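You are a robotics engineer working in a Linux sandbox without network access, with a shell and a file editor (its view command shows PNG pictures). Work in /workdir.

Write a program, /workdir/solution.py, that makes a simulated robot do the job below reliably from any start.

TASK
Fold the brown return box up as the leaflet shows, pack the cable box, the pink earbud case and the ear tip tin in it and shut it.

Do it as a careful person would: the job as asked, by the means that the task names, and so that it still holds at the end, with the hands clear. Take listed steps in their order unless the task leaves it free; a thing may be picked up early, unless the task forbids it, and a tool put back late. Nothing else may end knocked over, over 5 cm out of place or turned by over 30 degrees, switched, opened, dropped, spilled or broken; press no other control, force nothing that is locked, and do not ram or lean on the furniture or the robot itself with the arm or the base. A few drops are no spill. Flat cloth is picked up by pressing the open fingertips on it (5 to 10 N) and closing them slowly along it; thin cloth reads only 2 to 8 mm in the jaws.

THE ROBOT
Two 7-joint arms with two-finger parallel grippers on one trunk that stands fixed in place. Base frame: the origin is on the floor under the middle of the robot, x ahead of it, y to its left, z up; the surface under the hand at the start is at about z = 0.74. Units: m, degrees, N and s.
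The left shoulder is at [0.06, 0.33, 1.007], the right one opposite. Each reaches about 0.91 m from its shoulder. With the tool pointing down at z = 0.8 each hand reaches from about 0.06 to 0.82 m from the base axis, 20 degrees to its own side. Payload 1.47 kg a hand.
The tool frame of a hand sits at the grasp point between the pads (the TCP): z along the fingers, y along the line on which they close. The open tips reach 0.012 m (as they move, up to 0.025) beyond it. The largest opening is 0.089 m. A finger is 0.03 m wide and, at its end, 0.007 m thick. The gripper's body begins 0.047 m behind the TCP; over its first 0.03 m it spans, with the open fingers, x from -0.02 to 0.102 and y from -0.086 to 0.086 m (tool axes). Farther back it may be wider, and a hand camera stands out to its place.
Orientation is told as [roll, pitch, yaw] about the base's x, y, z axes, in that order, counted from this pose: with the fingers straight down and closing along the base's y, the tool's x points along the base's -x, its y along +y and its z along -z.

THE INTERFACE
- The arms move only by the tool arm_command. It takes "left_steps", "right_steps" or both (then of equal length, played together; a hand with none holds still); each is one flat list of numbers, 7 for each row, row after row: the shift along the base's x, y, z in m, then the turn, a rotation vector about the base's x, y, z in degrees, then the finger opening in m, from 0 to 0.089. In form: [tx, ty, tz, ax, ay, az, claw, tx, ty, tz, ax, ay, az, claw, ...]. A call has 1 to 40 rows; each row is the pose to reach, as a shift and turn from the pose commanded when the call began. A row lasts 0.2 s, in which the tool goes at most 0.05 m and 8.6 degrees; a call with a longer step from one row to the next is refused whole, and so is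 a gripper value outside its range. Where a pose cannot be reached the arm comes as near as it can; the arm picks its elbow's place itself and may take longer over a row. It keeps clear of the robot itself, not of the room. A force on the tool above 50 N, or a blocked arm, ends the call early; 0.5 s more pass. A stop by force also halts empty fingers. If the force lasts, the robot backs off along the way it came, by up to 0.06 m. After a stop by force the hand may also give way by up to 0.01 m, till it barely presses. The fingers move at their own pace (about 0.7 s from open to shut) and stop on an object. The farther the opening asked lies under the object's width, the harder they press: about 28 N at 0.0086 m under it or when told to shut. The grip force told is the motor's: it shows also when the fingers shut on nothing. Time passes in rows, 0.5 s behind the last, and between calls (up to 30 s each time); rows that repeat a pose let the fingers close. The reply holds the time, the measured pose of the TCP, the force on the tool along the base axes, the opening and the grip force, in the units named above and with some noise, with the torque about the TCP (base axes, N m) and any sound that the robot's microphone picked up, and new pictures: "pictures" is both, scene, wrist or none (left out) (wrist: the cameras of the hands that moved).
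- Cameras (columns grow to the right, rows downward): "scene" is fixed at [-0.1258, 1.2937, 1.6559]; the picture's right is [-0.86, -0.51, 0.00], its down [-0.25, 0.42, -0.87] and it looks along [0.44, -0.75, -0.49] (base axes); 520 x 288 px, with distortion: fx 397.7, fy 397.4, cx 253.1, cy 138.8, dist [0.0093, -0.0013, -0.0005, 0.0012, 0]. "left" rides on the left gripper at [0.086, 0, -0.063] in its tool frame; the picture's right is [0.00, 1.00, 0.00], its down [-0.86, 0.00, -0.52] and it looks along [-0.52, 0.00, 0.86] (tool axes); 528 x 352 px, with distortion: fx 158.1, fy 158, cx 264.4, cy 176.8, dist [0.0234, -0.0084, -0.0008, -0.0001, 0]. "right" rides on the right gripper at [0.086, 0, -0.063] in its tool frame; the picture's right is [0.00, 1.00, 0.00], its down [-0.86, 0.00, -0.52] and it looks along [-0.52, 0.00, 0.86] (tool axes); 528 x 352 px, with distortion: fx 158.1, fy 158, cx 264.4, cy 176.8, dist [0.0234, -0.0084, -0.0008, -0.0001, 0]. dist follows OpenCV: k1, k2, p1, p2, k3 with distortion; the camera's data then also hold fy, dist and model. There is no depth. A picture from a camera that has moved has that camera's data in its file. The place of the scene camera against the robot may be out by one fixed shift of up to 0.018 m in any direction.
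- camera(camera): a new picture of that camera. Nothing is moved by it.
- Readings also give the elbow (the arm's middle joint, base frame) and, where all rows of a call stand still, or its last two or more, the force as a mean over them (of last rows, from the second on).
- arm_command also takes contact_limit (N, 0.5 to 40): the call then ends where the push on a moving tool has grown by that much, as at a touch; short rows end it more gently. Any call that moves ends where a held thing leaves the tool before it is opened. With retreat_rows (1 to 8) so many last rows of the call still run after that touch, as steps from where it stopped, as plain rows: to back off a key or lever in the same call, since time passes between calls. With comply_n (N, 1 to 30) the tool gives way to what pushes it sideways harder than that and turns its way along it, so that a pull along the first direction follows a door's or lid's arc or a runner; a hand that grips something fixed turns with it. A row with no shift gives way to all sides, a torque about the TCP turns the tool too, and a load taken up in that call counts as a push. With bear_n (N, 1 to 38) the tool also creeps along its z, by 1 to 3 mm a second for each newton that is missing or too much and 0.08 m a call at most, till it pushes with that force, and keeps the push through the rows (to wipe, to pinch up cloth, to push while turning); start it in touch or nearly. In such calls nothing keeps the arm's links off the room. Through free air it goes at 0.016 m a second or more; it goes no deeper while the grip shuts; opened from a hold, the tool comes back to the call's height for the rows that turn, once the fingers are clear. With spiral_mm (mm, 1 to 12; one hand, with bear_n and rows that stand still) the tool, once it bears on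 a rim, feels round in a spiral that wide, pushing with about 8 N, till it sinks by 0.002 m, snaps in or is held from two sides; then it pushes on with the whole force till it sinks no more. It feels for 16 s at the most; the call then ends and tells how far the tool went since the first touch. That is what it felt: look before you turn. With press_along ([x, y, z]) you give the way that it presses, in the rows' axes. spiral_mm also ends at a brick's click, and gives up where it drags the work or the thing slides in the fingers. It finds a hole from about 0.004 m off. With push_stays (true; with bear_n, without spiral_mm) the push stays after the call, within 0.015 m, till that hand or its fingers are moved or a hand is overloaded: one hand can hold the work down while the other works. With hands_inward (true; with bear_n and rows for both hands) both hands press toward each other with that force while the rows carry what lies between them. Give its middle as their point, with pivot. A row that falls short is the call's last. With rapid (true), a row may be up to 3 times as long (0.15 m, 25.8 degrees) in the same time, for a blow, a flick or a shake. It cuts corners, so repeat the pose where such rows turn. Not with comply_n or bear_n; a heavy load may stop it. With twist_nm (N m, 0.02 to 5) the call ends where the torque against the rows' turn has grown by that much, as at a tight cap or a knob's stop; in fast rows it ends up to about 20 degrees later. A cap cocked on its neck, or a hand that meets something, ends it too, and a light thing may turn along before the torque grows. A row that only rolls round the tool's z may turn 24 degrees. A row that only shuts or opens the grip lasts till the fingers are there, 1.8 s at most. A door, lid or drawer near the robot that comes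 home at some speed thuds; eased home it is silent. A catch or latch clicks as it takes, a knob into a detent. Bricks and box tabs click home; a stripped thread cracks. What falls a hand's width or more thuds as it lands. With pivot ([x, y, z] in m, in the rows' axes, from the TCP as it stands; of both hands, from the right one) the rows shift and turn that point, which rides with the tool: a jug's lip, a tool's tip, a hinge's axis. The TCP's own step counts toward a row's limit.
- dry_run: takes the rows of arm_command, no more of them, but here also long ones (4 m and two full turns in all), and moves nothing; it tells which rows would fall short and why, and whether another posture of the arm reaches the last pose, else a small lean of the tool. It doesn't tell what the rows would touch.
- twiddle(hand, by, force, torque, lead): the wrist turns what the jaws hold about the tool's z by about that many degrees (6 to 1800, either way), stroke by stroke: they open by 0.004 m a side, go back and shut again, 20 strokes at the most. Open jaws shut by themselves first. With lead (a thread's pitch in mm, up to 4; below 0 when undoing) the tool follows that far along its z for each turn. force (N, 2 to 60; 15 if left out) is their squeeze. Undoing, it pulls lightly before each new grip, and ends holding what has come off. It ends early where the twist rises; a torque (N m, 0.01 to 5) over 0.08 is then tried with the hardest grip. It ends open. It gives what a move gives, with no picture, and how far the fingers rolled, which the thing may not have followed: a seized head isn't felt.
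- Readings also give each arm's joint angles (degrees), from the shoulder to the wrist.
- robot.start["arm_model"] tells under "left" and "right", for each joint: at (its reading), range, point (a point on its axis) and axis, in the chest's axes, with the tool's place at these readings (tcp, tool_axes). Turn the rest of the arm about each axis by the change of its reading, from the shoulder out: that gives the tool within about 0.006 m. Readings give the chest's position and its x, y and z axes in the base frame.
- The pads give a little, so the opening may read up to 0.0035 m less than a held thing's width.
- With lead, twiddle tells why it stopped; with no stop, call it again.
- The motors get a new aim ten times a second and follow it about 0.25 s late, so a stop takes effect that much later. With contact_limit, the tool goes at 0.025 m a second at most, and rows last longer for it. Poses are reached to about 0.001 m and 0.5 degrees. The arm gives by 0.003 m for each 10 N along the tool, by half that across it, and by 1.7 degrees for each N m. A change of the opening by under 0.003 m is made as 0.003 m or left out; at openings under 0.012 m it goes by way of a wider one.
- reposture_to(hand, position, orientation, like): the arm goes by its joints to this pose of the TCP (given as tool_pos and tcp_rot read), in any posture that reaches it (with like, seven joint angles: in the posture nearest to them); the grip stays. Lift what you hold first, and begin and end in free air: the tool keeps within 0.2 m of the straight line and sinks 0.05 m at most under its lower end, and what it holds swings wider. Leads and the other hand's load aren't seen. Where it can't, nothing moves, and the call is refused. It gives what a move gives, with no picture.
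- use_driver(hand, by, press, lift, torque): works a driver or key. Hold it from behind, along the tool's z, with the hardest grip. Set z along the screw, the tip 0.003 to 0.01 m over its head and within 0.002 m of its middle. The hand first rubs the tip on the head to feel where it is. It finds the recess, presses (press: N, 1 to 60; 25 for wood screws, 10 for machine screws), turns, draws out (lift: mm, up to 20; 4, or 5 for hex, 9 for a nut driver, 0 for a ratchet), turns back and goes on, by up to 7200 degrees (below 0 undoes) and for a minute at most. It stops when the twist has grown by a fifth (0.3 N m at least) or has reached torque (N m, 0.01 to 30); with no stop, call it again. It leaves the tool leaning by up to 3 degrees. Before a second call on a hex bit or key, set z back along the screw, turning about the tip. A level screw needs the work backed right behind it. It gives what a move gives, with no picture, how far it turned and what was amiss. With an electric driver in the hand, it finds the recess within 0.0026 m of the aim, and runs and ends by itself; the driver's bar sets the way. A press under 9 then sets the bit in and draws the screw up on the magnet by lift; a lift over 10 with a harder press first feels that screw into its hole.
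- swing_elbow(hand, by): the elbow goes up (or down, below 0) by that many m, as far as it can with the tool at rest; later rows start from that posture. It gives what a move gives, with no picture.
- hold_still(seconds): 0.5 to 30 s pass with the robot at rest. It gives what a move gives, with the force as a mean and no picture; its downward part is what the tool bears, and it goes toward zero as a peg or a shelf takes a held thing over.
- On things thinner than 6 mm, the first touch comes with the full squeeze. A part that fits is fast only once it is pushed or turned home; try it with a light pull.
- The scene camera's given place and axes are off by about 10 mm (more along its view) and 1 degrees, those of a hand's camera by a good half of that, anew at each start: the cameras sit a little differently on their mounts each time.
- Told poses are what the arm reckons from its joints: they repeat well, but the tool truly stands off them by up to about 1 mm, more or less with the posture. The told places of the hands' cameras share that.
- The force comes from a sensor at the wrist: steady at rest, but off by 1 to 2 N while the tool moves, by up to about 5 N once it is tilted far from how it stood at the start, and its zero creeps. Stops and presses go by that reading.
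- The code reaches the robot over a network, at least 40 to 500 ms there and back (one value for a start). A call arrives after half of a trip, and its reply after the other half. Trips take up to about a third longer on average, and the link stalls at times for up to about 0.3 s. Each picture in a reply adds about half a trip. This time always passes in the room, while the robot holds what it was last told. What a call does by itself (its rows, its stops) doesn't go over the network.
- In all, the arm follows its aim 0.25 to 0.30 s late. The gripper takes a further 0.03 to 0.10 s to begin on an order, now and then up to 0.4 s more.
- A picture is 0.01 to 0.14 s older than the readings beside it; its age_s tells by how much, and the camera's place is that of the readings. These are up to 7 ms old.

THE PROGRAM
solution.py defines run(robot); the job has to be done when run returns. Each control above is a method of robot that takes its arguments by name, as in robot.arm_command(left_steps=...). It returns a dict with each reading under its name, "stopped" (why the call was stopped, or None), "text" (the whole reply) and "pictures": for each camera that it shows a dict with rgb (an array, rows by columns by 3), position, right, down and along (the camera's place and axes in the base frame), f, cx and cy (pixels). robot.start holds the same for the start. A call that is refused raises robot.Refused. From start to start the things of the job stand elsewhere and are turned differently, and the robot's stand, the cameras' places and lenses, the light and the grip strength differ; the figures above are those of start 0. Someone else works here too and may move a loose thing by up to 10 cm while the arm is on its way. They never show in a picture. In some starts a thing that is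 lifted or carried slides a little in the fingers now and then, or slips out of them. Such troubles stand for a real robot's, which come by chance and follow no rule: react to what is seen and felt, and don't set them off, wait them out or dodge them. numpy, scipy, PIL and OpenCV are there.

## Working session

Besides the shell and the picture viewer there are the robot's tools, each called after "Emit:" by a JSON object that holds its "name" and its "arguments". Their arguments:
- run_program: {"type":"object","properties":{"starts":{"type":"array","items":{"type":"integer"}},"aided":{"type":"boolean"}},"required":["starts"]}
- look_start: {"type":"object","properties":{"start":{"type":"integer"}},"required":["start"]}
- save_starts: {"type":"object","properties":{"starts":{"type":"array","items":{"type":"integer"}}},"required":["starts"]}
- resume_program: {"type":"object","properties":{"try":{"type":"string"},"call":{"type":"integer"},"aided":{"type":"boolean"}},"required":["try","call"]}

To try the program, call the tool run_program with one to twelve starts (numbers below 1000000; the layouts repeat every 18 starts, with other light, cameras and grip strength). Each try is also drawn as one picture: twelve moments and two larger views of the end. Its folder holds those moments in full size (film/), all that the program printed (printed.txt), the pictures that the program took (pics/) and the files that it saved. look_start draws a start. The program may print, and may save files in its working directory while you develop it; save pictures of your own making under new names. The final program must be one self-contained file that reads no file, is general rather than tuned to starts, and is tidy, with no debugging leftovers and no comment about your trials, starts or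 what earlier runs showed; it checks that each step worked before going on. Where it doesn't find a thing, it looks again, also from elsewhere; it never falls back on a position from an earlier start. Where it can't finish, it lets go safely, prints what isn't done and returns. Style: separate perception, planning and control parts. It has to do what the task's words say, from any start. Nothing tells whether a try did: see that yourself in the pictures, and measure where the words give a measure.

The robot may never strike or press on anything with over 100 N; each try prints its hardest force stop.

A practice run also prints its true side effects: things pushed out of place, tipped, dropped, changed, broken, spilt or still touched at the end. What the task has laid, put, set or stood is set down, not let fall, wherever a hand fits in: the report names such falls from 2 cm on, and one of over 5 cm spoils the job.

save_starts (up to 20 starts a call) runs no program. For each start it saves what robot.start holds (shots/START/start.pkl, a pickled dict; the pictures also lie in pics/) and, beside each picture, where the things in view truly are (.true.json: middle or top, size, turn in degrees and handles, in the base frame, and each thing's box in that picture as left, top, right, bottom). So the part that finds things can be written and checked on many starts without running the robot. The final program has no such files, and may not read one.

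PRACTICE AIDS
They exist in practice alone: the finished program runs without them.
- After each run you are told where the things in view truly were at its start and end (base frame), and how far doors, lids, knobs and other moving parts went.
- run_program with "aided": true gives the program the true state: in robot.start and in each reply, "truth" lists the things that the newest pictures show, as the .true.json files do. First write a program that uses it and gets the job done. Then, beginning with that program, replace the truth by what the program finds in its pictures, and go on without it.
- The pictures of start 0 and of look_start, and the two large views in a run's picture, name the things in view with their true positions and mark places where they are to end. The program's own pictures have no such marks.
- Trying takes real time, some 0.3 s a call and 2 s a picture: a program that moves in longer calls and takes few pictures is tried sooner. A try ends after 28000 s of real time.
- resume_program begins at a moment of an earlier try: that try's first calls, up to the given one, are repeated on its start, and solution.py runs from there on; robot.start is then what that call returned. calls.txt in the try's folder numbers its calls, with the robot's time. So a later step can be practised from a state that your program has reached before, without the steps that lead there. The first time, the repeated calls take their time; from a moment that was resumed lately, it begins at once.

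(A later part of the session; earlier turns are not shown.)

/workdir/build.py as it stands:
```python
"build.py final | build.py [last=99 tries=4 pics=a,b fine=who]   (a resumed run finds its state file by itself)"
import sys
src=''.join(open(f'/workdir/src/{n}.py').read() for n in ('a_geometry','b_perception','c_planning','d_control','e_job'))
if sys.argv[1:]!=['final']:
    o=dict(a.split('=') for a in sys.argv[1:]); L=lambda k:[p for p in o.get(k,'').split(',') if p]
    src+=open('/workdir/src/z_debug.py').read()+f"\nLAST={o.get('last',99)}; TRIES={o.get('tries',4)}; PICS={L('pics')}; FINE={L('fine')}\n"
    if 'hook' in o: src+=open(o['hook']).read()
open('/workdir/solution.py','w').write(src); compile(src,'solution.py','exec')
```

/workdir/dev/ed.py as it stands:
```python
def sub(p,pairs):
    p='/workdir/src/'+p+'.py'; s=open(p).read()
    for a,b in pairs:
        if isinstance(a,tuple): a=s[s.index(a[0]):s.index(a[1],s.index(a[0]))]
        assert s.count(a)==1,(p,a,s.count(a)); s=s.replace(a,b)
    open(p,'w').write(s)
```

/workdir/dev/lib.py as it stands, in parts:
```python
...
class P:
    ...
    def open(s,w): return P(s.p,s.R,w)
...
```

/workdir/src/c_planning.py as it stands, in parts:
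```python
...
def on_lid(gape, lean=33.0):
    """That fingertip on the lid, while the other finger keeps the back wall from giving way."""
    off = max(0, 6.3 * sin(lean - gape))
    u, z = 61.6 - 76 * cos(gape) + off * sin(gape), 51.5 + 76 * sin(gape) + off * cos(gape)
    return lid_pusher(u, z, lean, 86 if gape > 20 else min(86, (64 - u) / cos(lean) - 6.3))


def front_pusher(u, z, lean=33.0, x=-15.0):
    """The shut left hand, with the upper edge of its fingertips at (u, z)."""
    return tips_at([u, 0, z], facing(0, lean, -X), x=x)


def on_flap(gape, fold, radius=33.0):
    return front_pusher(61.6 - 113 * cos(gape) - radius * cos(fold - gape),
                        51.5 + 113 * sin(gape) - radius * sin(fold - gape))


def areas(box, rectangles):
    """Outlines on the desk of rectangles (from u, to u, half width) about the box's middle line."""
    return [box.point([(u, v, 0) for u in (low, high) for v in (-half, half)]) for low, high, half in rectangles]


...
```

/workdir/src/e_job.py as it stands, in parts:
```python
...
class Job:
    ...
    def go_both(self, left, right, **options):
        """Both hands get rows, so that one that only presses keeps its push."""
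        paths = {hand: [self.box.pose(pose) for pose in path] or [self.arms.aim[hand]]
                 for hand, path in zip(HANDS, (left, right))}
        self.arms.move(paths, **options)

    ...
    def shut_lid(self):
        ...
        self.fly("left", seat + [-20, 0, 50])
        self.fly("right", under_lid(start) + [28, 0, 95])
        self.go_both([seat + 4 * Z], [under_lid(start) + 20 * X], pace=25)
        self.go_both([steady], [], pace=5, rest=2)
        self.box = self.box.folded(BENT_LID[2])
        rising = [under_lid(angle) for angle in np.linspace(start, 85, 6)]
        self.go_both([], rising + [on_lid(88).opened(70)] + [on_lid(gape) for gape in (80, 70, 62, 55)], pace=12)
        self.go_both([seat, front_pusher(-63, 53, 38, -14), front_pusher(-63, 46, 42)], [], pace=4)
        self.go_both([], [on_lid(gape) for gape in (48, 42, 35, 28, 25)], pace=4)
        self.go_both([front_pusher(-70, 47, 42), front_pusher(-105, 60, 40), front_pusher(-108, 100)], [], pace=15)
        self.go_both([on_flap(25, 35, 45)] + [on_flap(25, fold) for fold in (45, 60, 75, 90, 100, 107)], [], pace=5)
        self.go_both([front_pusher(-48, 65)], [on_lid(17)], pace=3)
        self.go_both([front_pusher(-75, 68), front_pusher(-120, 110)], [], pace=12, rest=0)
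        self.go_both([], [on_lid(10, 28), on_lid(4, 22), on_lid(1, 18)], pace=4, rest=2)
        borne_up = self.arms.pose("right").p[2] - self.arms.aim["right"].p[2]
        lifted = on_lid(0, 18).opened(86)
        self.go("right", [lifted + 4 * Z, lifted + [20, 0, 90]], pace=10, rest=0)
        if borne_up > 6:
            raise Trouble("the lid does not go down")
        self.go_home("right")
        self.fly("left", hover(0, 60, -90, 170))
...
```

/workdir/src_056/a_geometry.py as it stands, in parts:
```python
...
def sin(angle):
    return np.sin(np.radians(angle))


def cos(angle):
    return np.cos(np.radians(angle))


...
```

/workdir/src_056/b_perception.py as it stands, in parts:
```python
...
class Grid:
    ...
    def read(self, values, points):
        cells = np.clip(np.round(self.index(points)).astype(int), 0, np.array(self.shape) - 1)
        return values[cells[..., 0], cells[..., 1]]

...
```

```bash
cd /workdir && cat runs/059_start46/out.txt | cut -c1-170 | head -70
```

```text
resumed 057_start46/state_16.pkl 0
[16] shut the lid call 443 t=0 cpu=0 (481,22,-97) (-1,3,1) (45,-7,2)
  #446 see L q0.71 mv1.4 err(0,-1,0) bw=33 | LS=91 RS=91 LB=91 RB=91 FW=89 WT=91 IW=88 BW=37 LW=94 RW=95 FL=59
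  #449 gb:749 LF=90 
  #450 gb:749 L e(-1,3,6) F(-2,-1,13)  
  #451 gb:749 L e(-1,3,6) F(-2,-1,13) BW=90 LID=34 
  #453 gb:749 LID=64 
  #455 gb:749 BW=87 LID=70 FL=87 
  #456 gb:749 BW=85 LID=72 FL=89 
7.14 BW85 gape22.8 FL89 tip(-57.3,56.3) wall(-53.6,51.6) finger(-52.4,67.5) du0.2 FL(-2,0,1) FR(1,1,0) w85.7
  #457 gb:749 FL=90 
7.15 BW85 gape22.3 FL90 tip(-56.3,54.7) wall(-53.6,51.6) finger(-51.9,66.4) du2.2 FL(-3,0,1) FR(1,1,0) w85.7
  #458 gb:749 FL=96 
7.16 BW85 gape22.5 FL96 tip(-52.2,53.6) wall(-53.6,51.6) finger(-48.4,65.8) du2.2 FL(-3,0,0) FR(2,1,1) w86.0
7.17 BW85 gape22.5 FL96 tip(-52.2,53.6) wall(-53.6,51.6) finger(-49.3,65.7) du3.2 FL(-3,1,1) FR(2,1,1) w86.0
  #460 gb:749 LID=74 FL=94 
8.0 BW85 gape20.7 FL94 tip(-53.5,50.2) wall(-53.6,51.6) finger(-49.8,65.4) du3.2 FL(-3,0,0) FR(2,1,2) w86.0
  #461 gb:749 R w86.0  
8.1 BW86 gape19.4 FL94 tip(-54.1,47.7) wall(-53.6,51.6) finger(-49.9,64.9) du3.2 FL(-2,1,0) FR(2,1,2) w86.0
  #462 gb:749 R e(1,0,2) F(4,1,4) LID=77 
8.2 BW86 gape17.5 FL94 tip(-54.0,43.7) wall(-53.6,51.6) finger(-49.4,64.2) du1.2 FL(-1,0,1) FR(4,1,4) w83.5
  #463 gb:749 R e(1,0,2) F(4,1,4)  
8.3 BW86 gape17.4 FL94 tip(-54.0,43.5) wall(-53.6,51.6) finger(-49.5,64.3) du1.2 FL(-1,0,1) FR(4,1,4) w83.5
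  #465 gb:749 LB=90 BW=87 LID=92 FL=88 stopped in row 4 (right hand): the held thing left the tool; the commanded pose is now the measured one 
  #468 travel R w86.4  
  #469 travel R w86.4  
  #472 see L q0.80 mv7.7 err(-1,6,0)  | 
  stray 0.000
  #473 withdraw:116 R w86.4  
  #476 travel R w86.4  
DONE t=1034
```

```bash
cd /workdir && cp -r src src_059 && python3 - <<'E'
exec(open('dev/ed.py').read())
sub('c_planning',[(('def on_flap(','def areas('),'''def flap_push(gape, depth):
    """That edge folds the flap down, then drives it in over the front wall until it reaches u = depth."""
    def on_flap(fold, radius):
        return front_pusher(61.6 - 113 * cos(gape) - radius * cos(fold - gape),
                            51.5 + 113 * sin(gape) - radius * sin(fold - gape))

    arc = [on_flap(35, 45)] + [on_flap(fold, 33) for fold in (45, 60, 75, 88)]
    return arc + [front_pusher(-49, 69, 27), front_pusher(depth, 68.5, 24)]


''')])
sub('e_job',[
("(48, 42, 35, 28, 25)], pace=4)","(48, 42, 35, 29, 26)], pace=4)"),
(("        self.go_both([on_flap(25, 35, 45)]","        self.go_both([front_pusher(-75, 68)"),
'''        depth = -37 if tried else -39
        self.go_both(flap_push(26, depth), [], pace=5)
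        self.go_both([front_pusher(depth - 1.5, 67.5, 24), front_pusher(-49, 66, 24)], [on_lid(20), on_lid(16)], pace=3)
'''),
("[front_pusher(-75, 68), front_pusher(-120, 110)]","[front_pusher(-75, 68, 28), front_pusher(-120, 110)]"),
])
E
python3 build.py tries=1 pics=shut hook=dev/hook_tip.py
```

```text
(no output)
```

Emit:
{"name": "resume_program", "arguments": {"try": "057_start46", "call": 443, "aided": true}}

```text
start 46: the program ran to its end; ended at 1034 s after 33 calls; force stops 0; side effects: none; picture: runs/060_start46/film.png
truly, at the start (base frame, m): brown return box middle [0.487, 0.007, 0.741], turned -72.0 degrees; cable box middle [0.381, -0.27, 0.749], turned 175.0 degrees; brown return box inside top [0.489, 0.007, 0.743], turned -72.0 degrees; pink earbud case middle [0.428, 0.248, 0.751], turned -151.0 degrees; ear tip tin middle [0.67, -0.169, 0.748], turned -50.0 degrees; brown return box right front ear middle [0.44, -0.131, 0.741], turned to -0.0 degrees (shut 90.0, open 0.0); brown return box left front ear middle [0.368, 0.091, 0.741], turned to -0.0 degrees (shut 90.0, open 0.0); brown return box right side middle [0.523, -0.104, 0.741], turned to 0.0 degrees (shut 90.0, open 0.0); brown return box left side middle [0.451, 0.118, 0.741], turned to 0.0 degrees (shut 90.0, open 0.0); brown return box inner wall middle [0.351, -0.037, 0.741], turned to -0.0 degrees (shut 90.0, open 0.0); brown return box wall top middle [0.378, -0.029, 0.741], turned to -0.0 degrees (shut 90.0, open 0.0); brown return box front wall middle [0.405, -0.02, 0.741], turned to -0.0 degrees (shut 90.0, open 0.0); brown return box left back ear middle [0.533, 0.144, 0.741], turned to 0.0 degrees (shut 90.0, open 0.0); brown return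 box right back ear middle [0.605, -0.077, 0.741], turned to 0.0 degrees (shut 90.0, open 0.0); brown return box back wall middle [0.57, 0.034, 0.741], turned to -0.0 degrees (shut 90.0, open 0.0); brown return box left lid wing middle [0.618, 0.16, 0.741], turned to 0.0 degrees (shut 90.0, open 0.0)
truly, at the end (base frame, m): brown return box inside top [0.482, 0.021, 0.743], turned 173.0 degrees; green lead middle [0.419, 0.384, 0.742]; green narrow plug middle [0.529, 0.358, 0.744], turned -90.0 degrees; green wide plug middle [0.53, 0.41, 0.744], turned -90.0 degrees; blue lead middle [0.42, 0.502, 0.742]; blue narrow plug middle [0.529, 0.476, 0.744], turned -90.0 degrees; brown return box wall top middle [0.49, 0.081, 0.792], turned to 90.1 degrees (shut 90.0, open 0.0); brown return box back wall middle [0.475, -0.039, 0.767], turned to 87.4 degrees (shut 90.0, open 0.0); brown return box front wall middle [0.49, 0.085, 0.767], turned to 89.4 degrees (shut 90.0, open 0.0); brown return box inner wall middle [0.489, 0.077, 0.767], turned to 89.1 degrees (shut 90.0, open 0.0); blue wide plug middle [0.53, 0.528, 0.744], turned -90.0 degrees; repaired phone middle [0.701, 0.352, 0.783], turned -90.0 degrees; brown return box lid middle [0.482, 0.016, 0.792], turned to 92.0 degrees (shut 90.0, open 0.0); brown return box right side middle [0.392, 0.034, 0.767], turned to 91.3 degrees (shut 90.0, open 0.0); repaired phone middle [0.701, 0.436, 0.783], turned -90.0 degrees; brown return box left lid wing middle [0.567, 0.009, 0.774], turned to 94.0 degrees (shut 90.0, open 0.0)
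truly, parts that move: brown return box right front ear turns from 90 (shut) to 0 (open) degrees: -0 at the start, -0 to -0 on the way, -0 at the end; brown return box left front ear turns from 90 (shut) to 0 (open) degrees: -0 at the start, -0 to 90 on the way, 89.6 at the end; brown return box right side turns from 90 (shut) to 0 (open) degrees: 0 at the start, 0 to 91.4 on the way, 91.3 at the end; brown return box left side turns from 90 (shut) to 0 (open) degrees: 0 at the start, 0 to 91.4 on the way, 91.3 at the end; brown return box inner wall turns from 90 (shut) to 0 (open) degrees: -0 at the start, -0 to 89.1 on the way, 89.1 at the end; brown return box wall top turns from 90 (shut) to 0 (open) degrees: -0 at the start, -0 to 90.7 on the way, 90.1 at the end; brown return box front wall turns from 90 (shut) to 0 (open) degrees: -0 at the start, -0 to 90.5 on the way, 89.4 at the end; brown return box left back ear turns from 90 (shut) to 0 (open) degrees: 0 at the start, 0 to 90.9 on the way, 89.5 at the end
```

```bash
cd /workdir && cat runs/060_start46/out.txt | grep -v 'gb:' | cut -c1-170; cut -c1-400 runs/060_start46/printed.txt | tail -30
```

```text
resumed 057_start46/state_16.pkl 0
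[16] shut the lid call 443 t=0 cpu=0 (481,22,-97) (-1,3,1) (45,-7,2)
  #446 see L q0.74 mv1.4 err(0,-1,0) bw=34 | LS=91 RS=91 LB=91 RB=91 FW=89 WT=91 IW=88 BW=37 LW=94 RW=95 FL=59
7.16 BW85 gape23.9 FL98 tip(-50.7,56.0) wall(-53.6,51.6) finger(-47.8,67.9) du1.8 FL(-3,0,0) FR(1,0,1) w86.0
7.17 BW85 gape23.7 FL100 tip(-48.7,55.0) wall(-53.6,51.6) finger(-46.0,68.0) du2.8 FL(-3,0,0) FR(2,1,2) w86.0
7.18 BW85 gape23.7 FL105 tip(-45.1,54.2) wall(-53.6,51.6) finger(-43.7,67.7) du3.8 FL(-3,0,0) FR(2,1,2) w86.0
7.19 BW85 gape23.7 FL105 tip(-45.2,54.2) wall(-53.6,51.6) finger(-43.7,67.8) du3.8 FL(-3,0,0) FR(2,1,2) w86.0
8.0 BW85 gape21.5 FL104 tip(-46.6,50.1) wall(-53.6,51.6) finger(-44.8,67.0) du3.8 FL(-3,0,0) FR(3,1,4) w84.2
8.1 BW86 gape20.1 FL105 tip(-46.3,47.3) wall(-53.6,51.6) finger(-44.3,66.3) du2.8 FL(-4,0,0) FR(6,0,5) w82.4
8.2 BW86 gape17.1 FL99 tip(-50.5,42.1) wall(-53.6,51.6) finger(-46.9,65.7) du1.8 FL(-4,0,0) FR(5,1,2) w80.3
8.3 BW86 gape16.9 FL95 tip(-53.3,42.3) wall(-53.6,51.6) finger(-49.1,65.8) du2.8 FL(-3,0,1) FR(5,1,3) w82.8
8.4 BW86 gape16.3 FL94 tip(-53.9,41.2) wall(-53.6,51.6) finger(-49.2,66.1) du0.8 FL(0,0,0) FR(3,1,4) w82.8
8.5 BW86 gape16.2 FL94 tip(-53.9,41.0) wall(-53.6,51.6) finger(-49.6,65.9) du0.8 FL(0,0,1) FR(3,1,4) w82.8
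  #471 see L q0.86 mv5.7 err(0,3,0)  | 
  stray 0.000
DONE t=1034
```

```bash
cd /workdir && cat dev/rate2.py; cat dev/crop.py; ls runs/057_start38 | head -80 | tr '\n' ' '; grep -a -n -E 'FAULT|not where|\[1[3-6]\]' runs/057_start3[78]/out.txt runs/057_start4[67]/out.txt | cut -c1-150
```

```text
"misses and phantoms on start shots and saved views"
import sys,json; exec(open('/workdir/dev/tv.py').read().split("if __name__")[0])
from multiprocessing import Pool
TT={'earbud case':'pink earbud case','ear tip tin':'ear tip tin','cable box':'cable box'}
class Rb:
    def __init__(s,r): s.start=r
def crop(v,p,txt,col):
    x,y=np.clip(v.project(p),0,[527,351]).astype(int); im=np.clip(v.image*70,0,255).astype(np.uint8)[...,::-1]; im=cv2.resize(cv2.copyMakeBorder(im,40,40,40,40,0)[y:y+80,x:x+80],None,fx=1.3,fy=1.3); cv2.putText(im,txt,(0,9),0,.33,col,1); return im
def judge(v,truth,tag,rate):
    out=[]
    for t in THINGS:
        T=truth.get(TT[t.name]); S=[s for m,s in (_sight_lettered if t is CABLE_BOX else _sight_coloured)(v,t) if np.linalg.norm(s.foot-v.placement()[0])<650]
        c=np.array(T['centre'])*1000-DESK if T else np.ones(3)*9999
        for s in S:
            if T and np.linalg.norm((s.foot-c)[:2])>45: out.append(('phantom',t.name,crop(v,s.foot,tag+' '+t.name[:5],(0,0,255))))
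        if T and rate:
            px=v.project(t.at(c[0],c[1],T['yaw']).hull())
            if px.min()<3 or px[:,0].max()>524 or px[:,1].max()>348 or v.clear[fill(v.shape,[px])].mean()<.97 or np.linalg.norm(c-v.placement()[0])>520: continue
            ok=any(np.linalg.norm((s.foot-c)[:2])<45 for s in S); out.append(('hit' if ok else 'miss',t.name,crop(v,c,tag+f' {np.linalg.norm(c-v.placement()[0]):.0f}',(0,255,0))))
    return out
def one(f):
    if f.endswith('start.pkl'):
        r=pickle.load(open(f,'rb')); A=Arms(Rb(r)); out=[]
        tr={t['name']:t for h in ('left','right','scene') for t in json.load(open(f.replace('start.pkl',f'pics/000_{h}.true.json')))['things']}
        for h in HANDS: out+=judge(A.view(h,r['pictures'][h]),tr,f.split('/')[-2]+h[0],True)
        return out
    d=pickle.load(open(f,'rb'))
    return judge(View(d['pic'],d['hand'],d['balls'],d['mounts']),d['truth'],f[14:17]+f.split('start')[1].replace('/view','')[:-9],False) if d['truth'] else []
if __name__=='__main__':
    fs=sorted(glob.glob('/workdir/shots/*/start.pkl'))+sorted(sum((glob.glob('/workdir/runs/'+a+'/view_*.pkl') for a in sys.argv[1:]),[]))
    with Pool(2) as p: R=sum(p.map(one,fs,8),[])
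    import collections; print(sorted(collections.Counter(x[:2] for x in R).items()))
    ims=[x[2] for x in R if x[0]=='miss'][:36]+[x[2] for x in R if x[0]=='phantom'][:48]
    while len(ims)%12: ims.append(ims[0]*0)
    cv2.imwrite('/workdir/v/f.png',np.vstack([np.hstack(ims[k:k+12]) for k in range(0,len(ims),12)]))
"crop.py name half scale files... : crops round a thing's true place"
import sys; A=sys.argv[1:]; exec(open('/workdir/dev/tv.py').read().split("if __name__")[0])
TT={'e':'pink earbud case','t':'ear tip tin','c':'cable box'}; H=int(A[1]); S=float(A[2]); ims=[]
for f in A[3:]:
    d=pickle.load(open(f,'rb')); v=View(d['pic'],d['hand'],d['balls'],d['mounts']); T=d['truth'][TT[A[0]]]
    x,y=v.project(np.array(T['centre'])*1000-DESK).astype(int); im=np.clip(v.image*70,0,255).astype(np.uint8)[...,::-1].copy(); im[~v.clear,2]//=2
    x,y=np.clip(x,0,527),np.clip(y,0,351); im=cv2.resize(cv2.copyMakeBorder(im,H,H,H,H,0)[y:y+2*H,x:x+2*H],None,fx=S,fy=S,interpolation=cv2.INTER_CUBIC); cv2.putText(im,f.split('start')[1].replace('/view','')[:-4],(2,12),0,.45,(0,255,0),1); ims.append(im)
n=max(1,int(1250//ims[0].shape[1])); n=min(n,len(ims))
while len(ims)%n: ims.append(ims[0]*0)
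cv2.imwrite('/workdir/v/f.png',np.vstack([np.hstack(ims[k:k+n]) for k in range(0,len(ims),n)]))
calls.txt film film.png out.txt pics printed.txt solution.py state_01.pkl state_end.pkl view_000_left.pkl view_000_right.pkl view_006_left.pkl view_007_right.pkl view_009_left.pkl view_010_right.pkl view_013_right.pkl view_026_left.pkl view_027_right.pkl view_029_left.pkl view_030_right.pkl view_032_left.pkl view_033_right.pkl view_035_left.pkl view_036_right.pkl view_038_left.pkl view_039_right.pkl view_044_right.pkl view_046_right.pkl view_049_right.pkl view_056_left.pkl view_057_right.pkl view_059_left.pkl view_060_right.pkl view_062_left.pkl view_063_right.pkl view_065_left.pkl view_066_right.pkl view_068_left.pkl view_069_right.pkl view_074_right.pkl view_076_right.pkl view_079_right.pkl view_086_left.pkl view_087_right.pkl view_089_left.pkl view_090_right.pkl view_092_left.pkl view_093_right.pkl view_095_left.pkl view_096_right.pkl view_098_left.pkl view_099_right.pkl view_104_right.pkl view_106_right.pkl view_109_right.pkl view_116_left.pkl view_117_right.pkl view_119_left.pkl view_120_right.pkl view_122_left.pkl view_123_right.pkl view_125_left.pkl view_126_right.pkl view_128_left.pkl view_129_right.pkl view_134_right.pkl view_136_right.pkl view_139_right.pkl view_146_left.pkl view_147_right.pkl view_149_left.pkl view_150_right.pkl view_152_left.pkl view_153_right.pkl view_155_left.pkl view_156_right.pkl view_158_left.pkl view_159_right.pkl view_164_right.pkl view_166_right.pkl runs/057_start37/out.txt:61:FAULT shoved (562,-17,-80)
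runs/057_start37/out.txt:120:[13] pack the cable box call 324 t=763 cpu=40 (510,24,-90) (6,-4,-1) (48,-15,6)
runs/057_start37/out.txt:125:FAULT drop at (7,90,88)
runs/057_start37/out.txt:141:pack the cable box: the cable box is not where it was
runs/057_start37/out.txt:156:pack the cable box: the cable box is not where it was
runs/057_start37/out.txt:171:pack the cable box: the cable box is not where it was
runs/057_start37/out.txt:186:pack the cable box: the cable box is not where it was
runs/057_start38/out.txt:10:FAULT drop at (-20,-264,61)
runs/057_start38/out.txt:25:raise the right side: the cable box is not where it was
runs/057_start38/out.txt:39:raise the right side: the cable box is not where it was
runs/057_start38/out.txt:53:raise the right side: the cable box is not where it was
runs/057_start38/out.txt:67:raise the right side: the cable box is not where it was
runs/057_start38/out.txt:81:raise the right side: the cable box is not where it was
runs/057_start46/out.txt:68:FAULT abort
runs/057_start46/out.txt:121:[13] pack the cable box call 299 t=677 cpu=37 (502,24,-91) (13,-10,-4) (26,12,-5)
runs/057_start46/out.txt:129:[14] pack the earbud case call 318 t=720 cpu=42 (502,24,-91) (13,-10,-4) (44,-8,4)
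runs/057_start46/out.txt:135:FAULT drop at (-28,-23,90)
runs/057_start46/out.txt:184:[15] pack the ear tip tin call 425 t=926 cpu=62 (481,21,-97) (17,22,-7) (26,-18,-6)
runs/057_start46/out.txt:191:[16] shut the lid call 443 t=965 cpu=65 (481,22,-97) (-1,3,1) (45,-7,2)
runs/057_start47/out.txt:101:[13] pack the cable box call 246 t=664 cpu=32 (476,-2,269) (5,1,0) (25,11,-3)
runs/057_start47/out.txt:107:FAULT drop at (8,-78,88)
runs/057_start47/out.txt:123:pack the cable box: the cable box is not where it was
runs/057_start47/out.txt:138:pack the cable box: the cable box is not where it was
runs/057_start47/out.txt:153:pack the cable box: the cable box is not where it was
runs/057_start47/out.txt:168:pack the cable box: the cable box is not where it was
runs/057_start47/out.txt:191:pack the cable box: the cable box is not where it was
```

```bash
cd /workdir && sed -n 120,142p runs/057_start37/out.txt | cut -c1-150; sed -n 135,190p runs/057_start46/out.txt | cut -c1-150; ls runs/057_start37/view_3[3-6]* runs/057_start47/view_2[5-7]*; python3 dev/crop.py c 60 2.6 $(ls runs/057_start37/view_3[3-6]* | sed -n '1p;8p;9p;10p') $(ls runs/057_start47/view_2[5-8]* | sed -n '2p;9p;10p;11p')
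```

```text
[13] pack the cable box call 324 t=763 cpu=40 (510,24,-90) (6,-4,-1) (48,-15,6)
  #327 see R q0.80 mv1.6 err(-1,0,-1) bw=37 | 
  #330 sight_closely cable box (685,-377,53) err(0,-2,1)
  #333 pick:510 R w55.1  
  #334 drop:740 R w55.1  
FAULT drop at (7,90,88)
pack the cable box: stopped: the held thing left the tool
  #343 see L q0.86 mv1.6 err(-2,-1,-1)  | 
  #343 see R q0.77 mv1.3 err(-2,0,-1)  | 
  #346 see L q0.78 mv2.2 err(-1,2,-1)  | 
  #346 see R q0.62 mv7.4 err(-8,-2,-1)  | 
  #349 see L q0.85 mv1.8 err(-1,1,-1)  | 
  #349 see R q0.53 mv4.9 err(-4,-3,0)  | 
  #352 see L q0.86 mv2.1 err(-1,2,-1)  | 
  #352 see R q0.80 mv3.9 err(-4,2,-1)  | 
  #355 see L q0.65 mv4.3 err(-2,-4,0)  | 
  #355 see R q0.77 mv4.3 err(-3,-3,0)  | 
  #360 see L q0.78 mv2.9 err(-1,-1,-1) bw=36 | 
  #363 sight_closely cable box None 
  #365 sight_closely cable box None 
  #368 sight_closely cable box None 
pack the cable box: the cable box is not where it was
  #376 see L q0.88 mv1.0 err(-2,-1,-1)  | 
FAULT drop at (-28,-23,90)
pack the earbud case: stopped: the held thing left the tool
  #338 see L q0.79 mv4.9 err(-1,1,0)  | 
  #338 see R q0.55 mv8.2 err(-8,0,0)  | 
  #343 see L q0.72 mv5.0 err(0,-2,1) bw=33 | 
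  #346 sight_closely earbud case (471,50,139) err(-2,2,-1)
  #347 pick:507 L e(-1,2,3) F(-2,3,5) w69.1  
  #348 pick:508 L e(-2,3,22) F(-1,-2,4) w68.8  touch
pack the earbud case: a finger met the earbud case
  #356 see L q0.86 mv17.8 err(-1,1,0)  | WT=88 IW=92
  #356 see R q0.64 mv19.0 err(-1,-1,0)  | 
  #356 note_things earbud case (459,38,-37) err(-3,4,3)
  #361 see L q0.67 mv3.4 err(0,-1,0) bw=33 | 
  #361 note_things cable box (547,4,89) err(-2,-2,0)
  #364 sight_closely earbud case (460,35,-40) err(-2,1,0)
  #365 pick:507 L e(0,3,3) F(-2,2,5) w68.4  
  #366 pick:508 L e(-1,4,25) F(-1,-1,4) w68.0  touch
pack the earbud case: a finger met the earbud case
  #369 travel L w86.4  
  #370 travel L w86.4  
  #372 sweep_views:126 L w86.4  
  #374 see L q0.86 mv16.1 err(-1,1,-1)  | WT=89 IW=90
  #374 see R q0.61 mv17.4 err(-1,0,-1)  | 
  #374 note_things earbud case (449,25,-36) err(-4,4,4)
  #375 travel L w86.4  
  #378 travel L w86.4  
  #379 see L q0.73 mv5.7 err(0,-1,0) bw=33 | 
  #379 note_things cable box (539,-7,89) err(-1,0,0)
  #381 travel L w86.4  
  #382 sight_closely earbud case (451,22,-40) err(-2,1,0)
  #383 pick:507 L e(2,0,0)  
  #384 pick:508 L e(0,0,4)  touch
pack the earbud case: a finger met the earbud case
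  #392 see L q0.87 mv19.8 err(-1,0,0)  | BW=37
  #392 see R q0.64 mv20.8 err(-1,-1,0)  | 
  #392 note_things earbud case (449,38,-38) err(-3,4,5)
  #397 see L q0.72 mv4.6 err(0,-2,0) bw=32 | 
  #400 sight_closely earbud case (450,36,-42) err(-2,2,1)
  #401 pick:507 L e(1,-1,2)  
  #402 pick:508 L e(1,0,3) F(0,-1,4)  
  #403 pick:510 L w43.9  
  #405 put:518 L w43.9  
  #407 set_down -1.2
  #413 sight_closely earbud case (417,235,-44) err(0,1,-1)
  #416 pick:510 L w43.9  
  #417 put:518 L w43.9  
  #419 set_down 0.1
  #425 see L q0.71 mv15.8 err(0,-1,0) bw=32 | WT=91 IW=88
  #425 note_things cable box (538,12,83) err(-1,-1,0)
[15] pack the ear tip tin call 425 t=926 cpu=62 (481,21,-97) (17,22,-7) (26,-18,-6)
  #428 see R q0.72 mv0.9 err(0,-1,0) bw=33 | 
  #431 sight_closely ear tip tin (692,-240,19) err(-1,-1,0)
  #434 pick:510 R w38.5  
  #435 put:518 R w38.5  
  #437 set_down 0.5
  #443 see R q0.76 mv0.3 err(0,-1,0) bw=33 | 
runs/057_start37/view_330_right.pkl
runs/057_start37/view_342_left.pkl
runs/057_start37/view_343_right.pkl
runs/057_start37/view_345_left.pkl
runs/057_start37/view_346_right.pkl
runs/057_start37/view_348_left.pkl
runs/057_start37/view_349_right.pkl
runs/057_start37/view_351_left.pkl
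runs/057_start37/view_352_right.pkl
runs/057_start37/view_354_left.pkl
runs/057_start37/view_355_right.pkl
runs/057_start37/view_360_left.pkl
runs/057_start37/view_363_left.pkl
runs/057_start37/view_365_left.pkl
runs/057_start37/view_368_left.pkl
runs/057_start47/view_252_right.pkl
runs/057_start47/view_265_left.pkl
runs/057_start47/view_266_right.pkl
runs/057_start47/view_268_left.pkl
runs/057_start47/view_269_right.pkl
runs/057_start47/view_271_left.pkl
runs/057_start47/view_272_right.pkl
runs/057_start47/view_274_left.pkl
runs/057_start47/view_275_right.pkl
runs/057_start47/view_277_left.pkl
runs/057_start47/view_278_right.pkl
```

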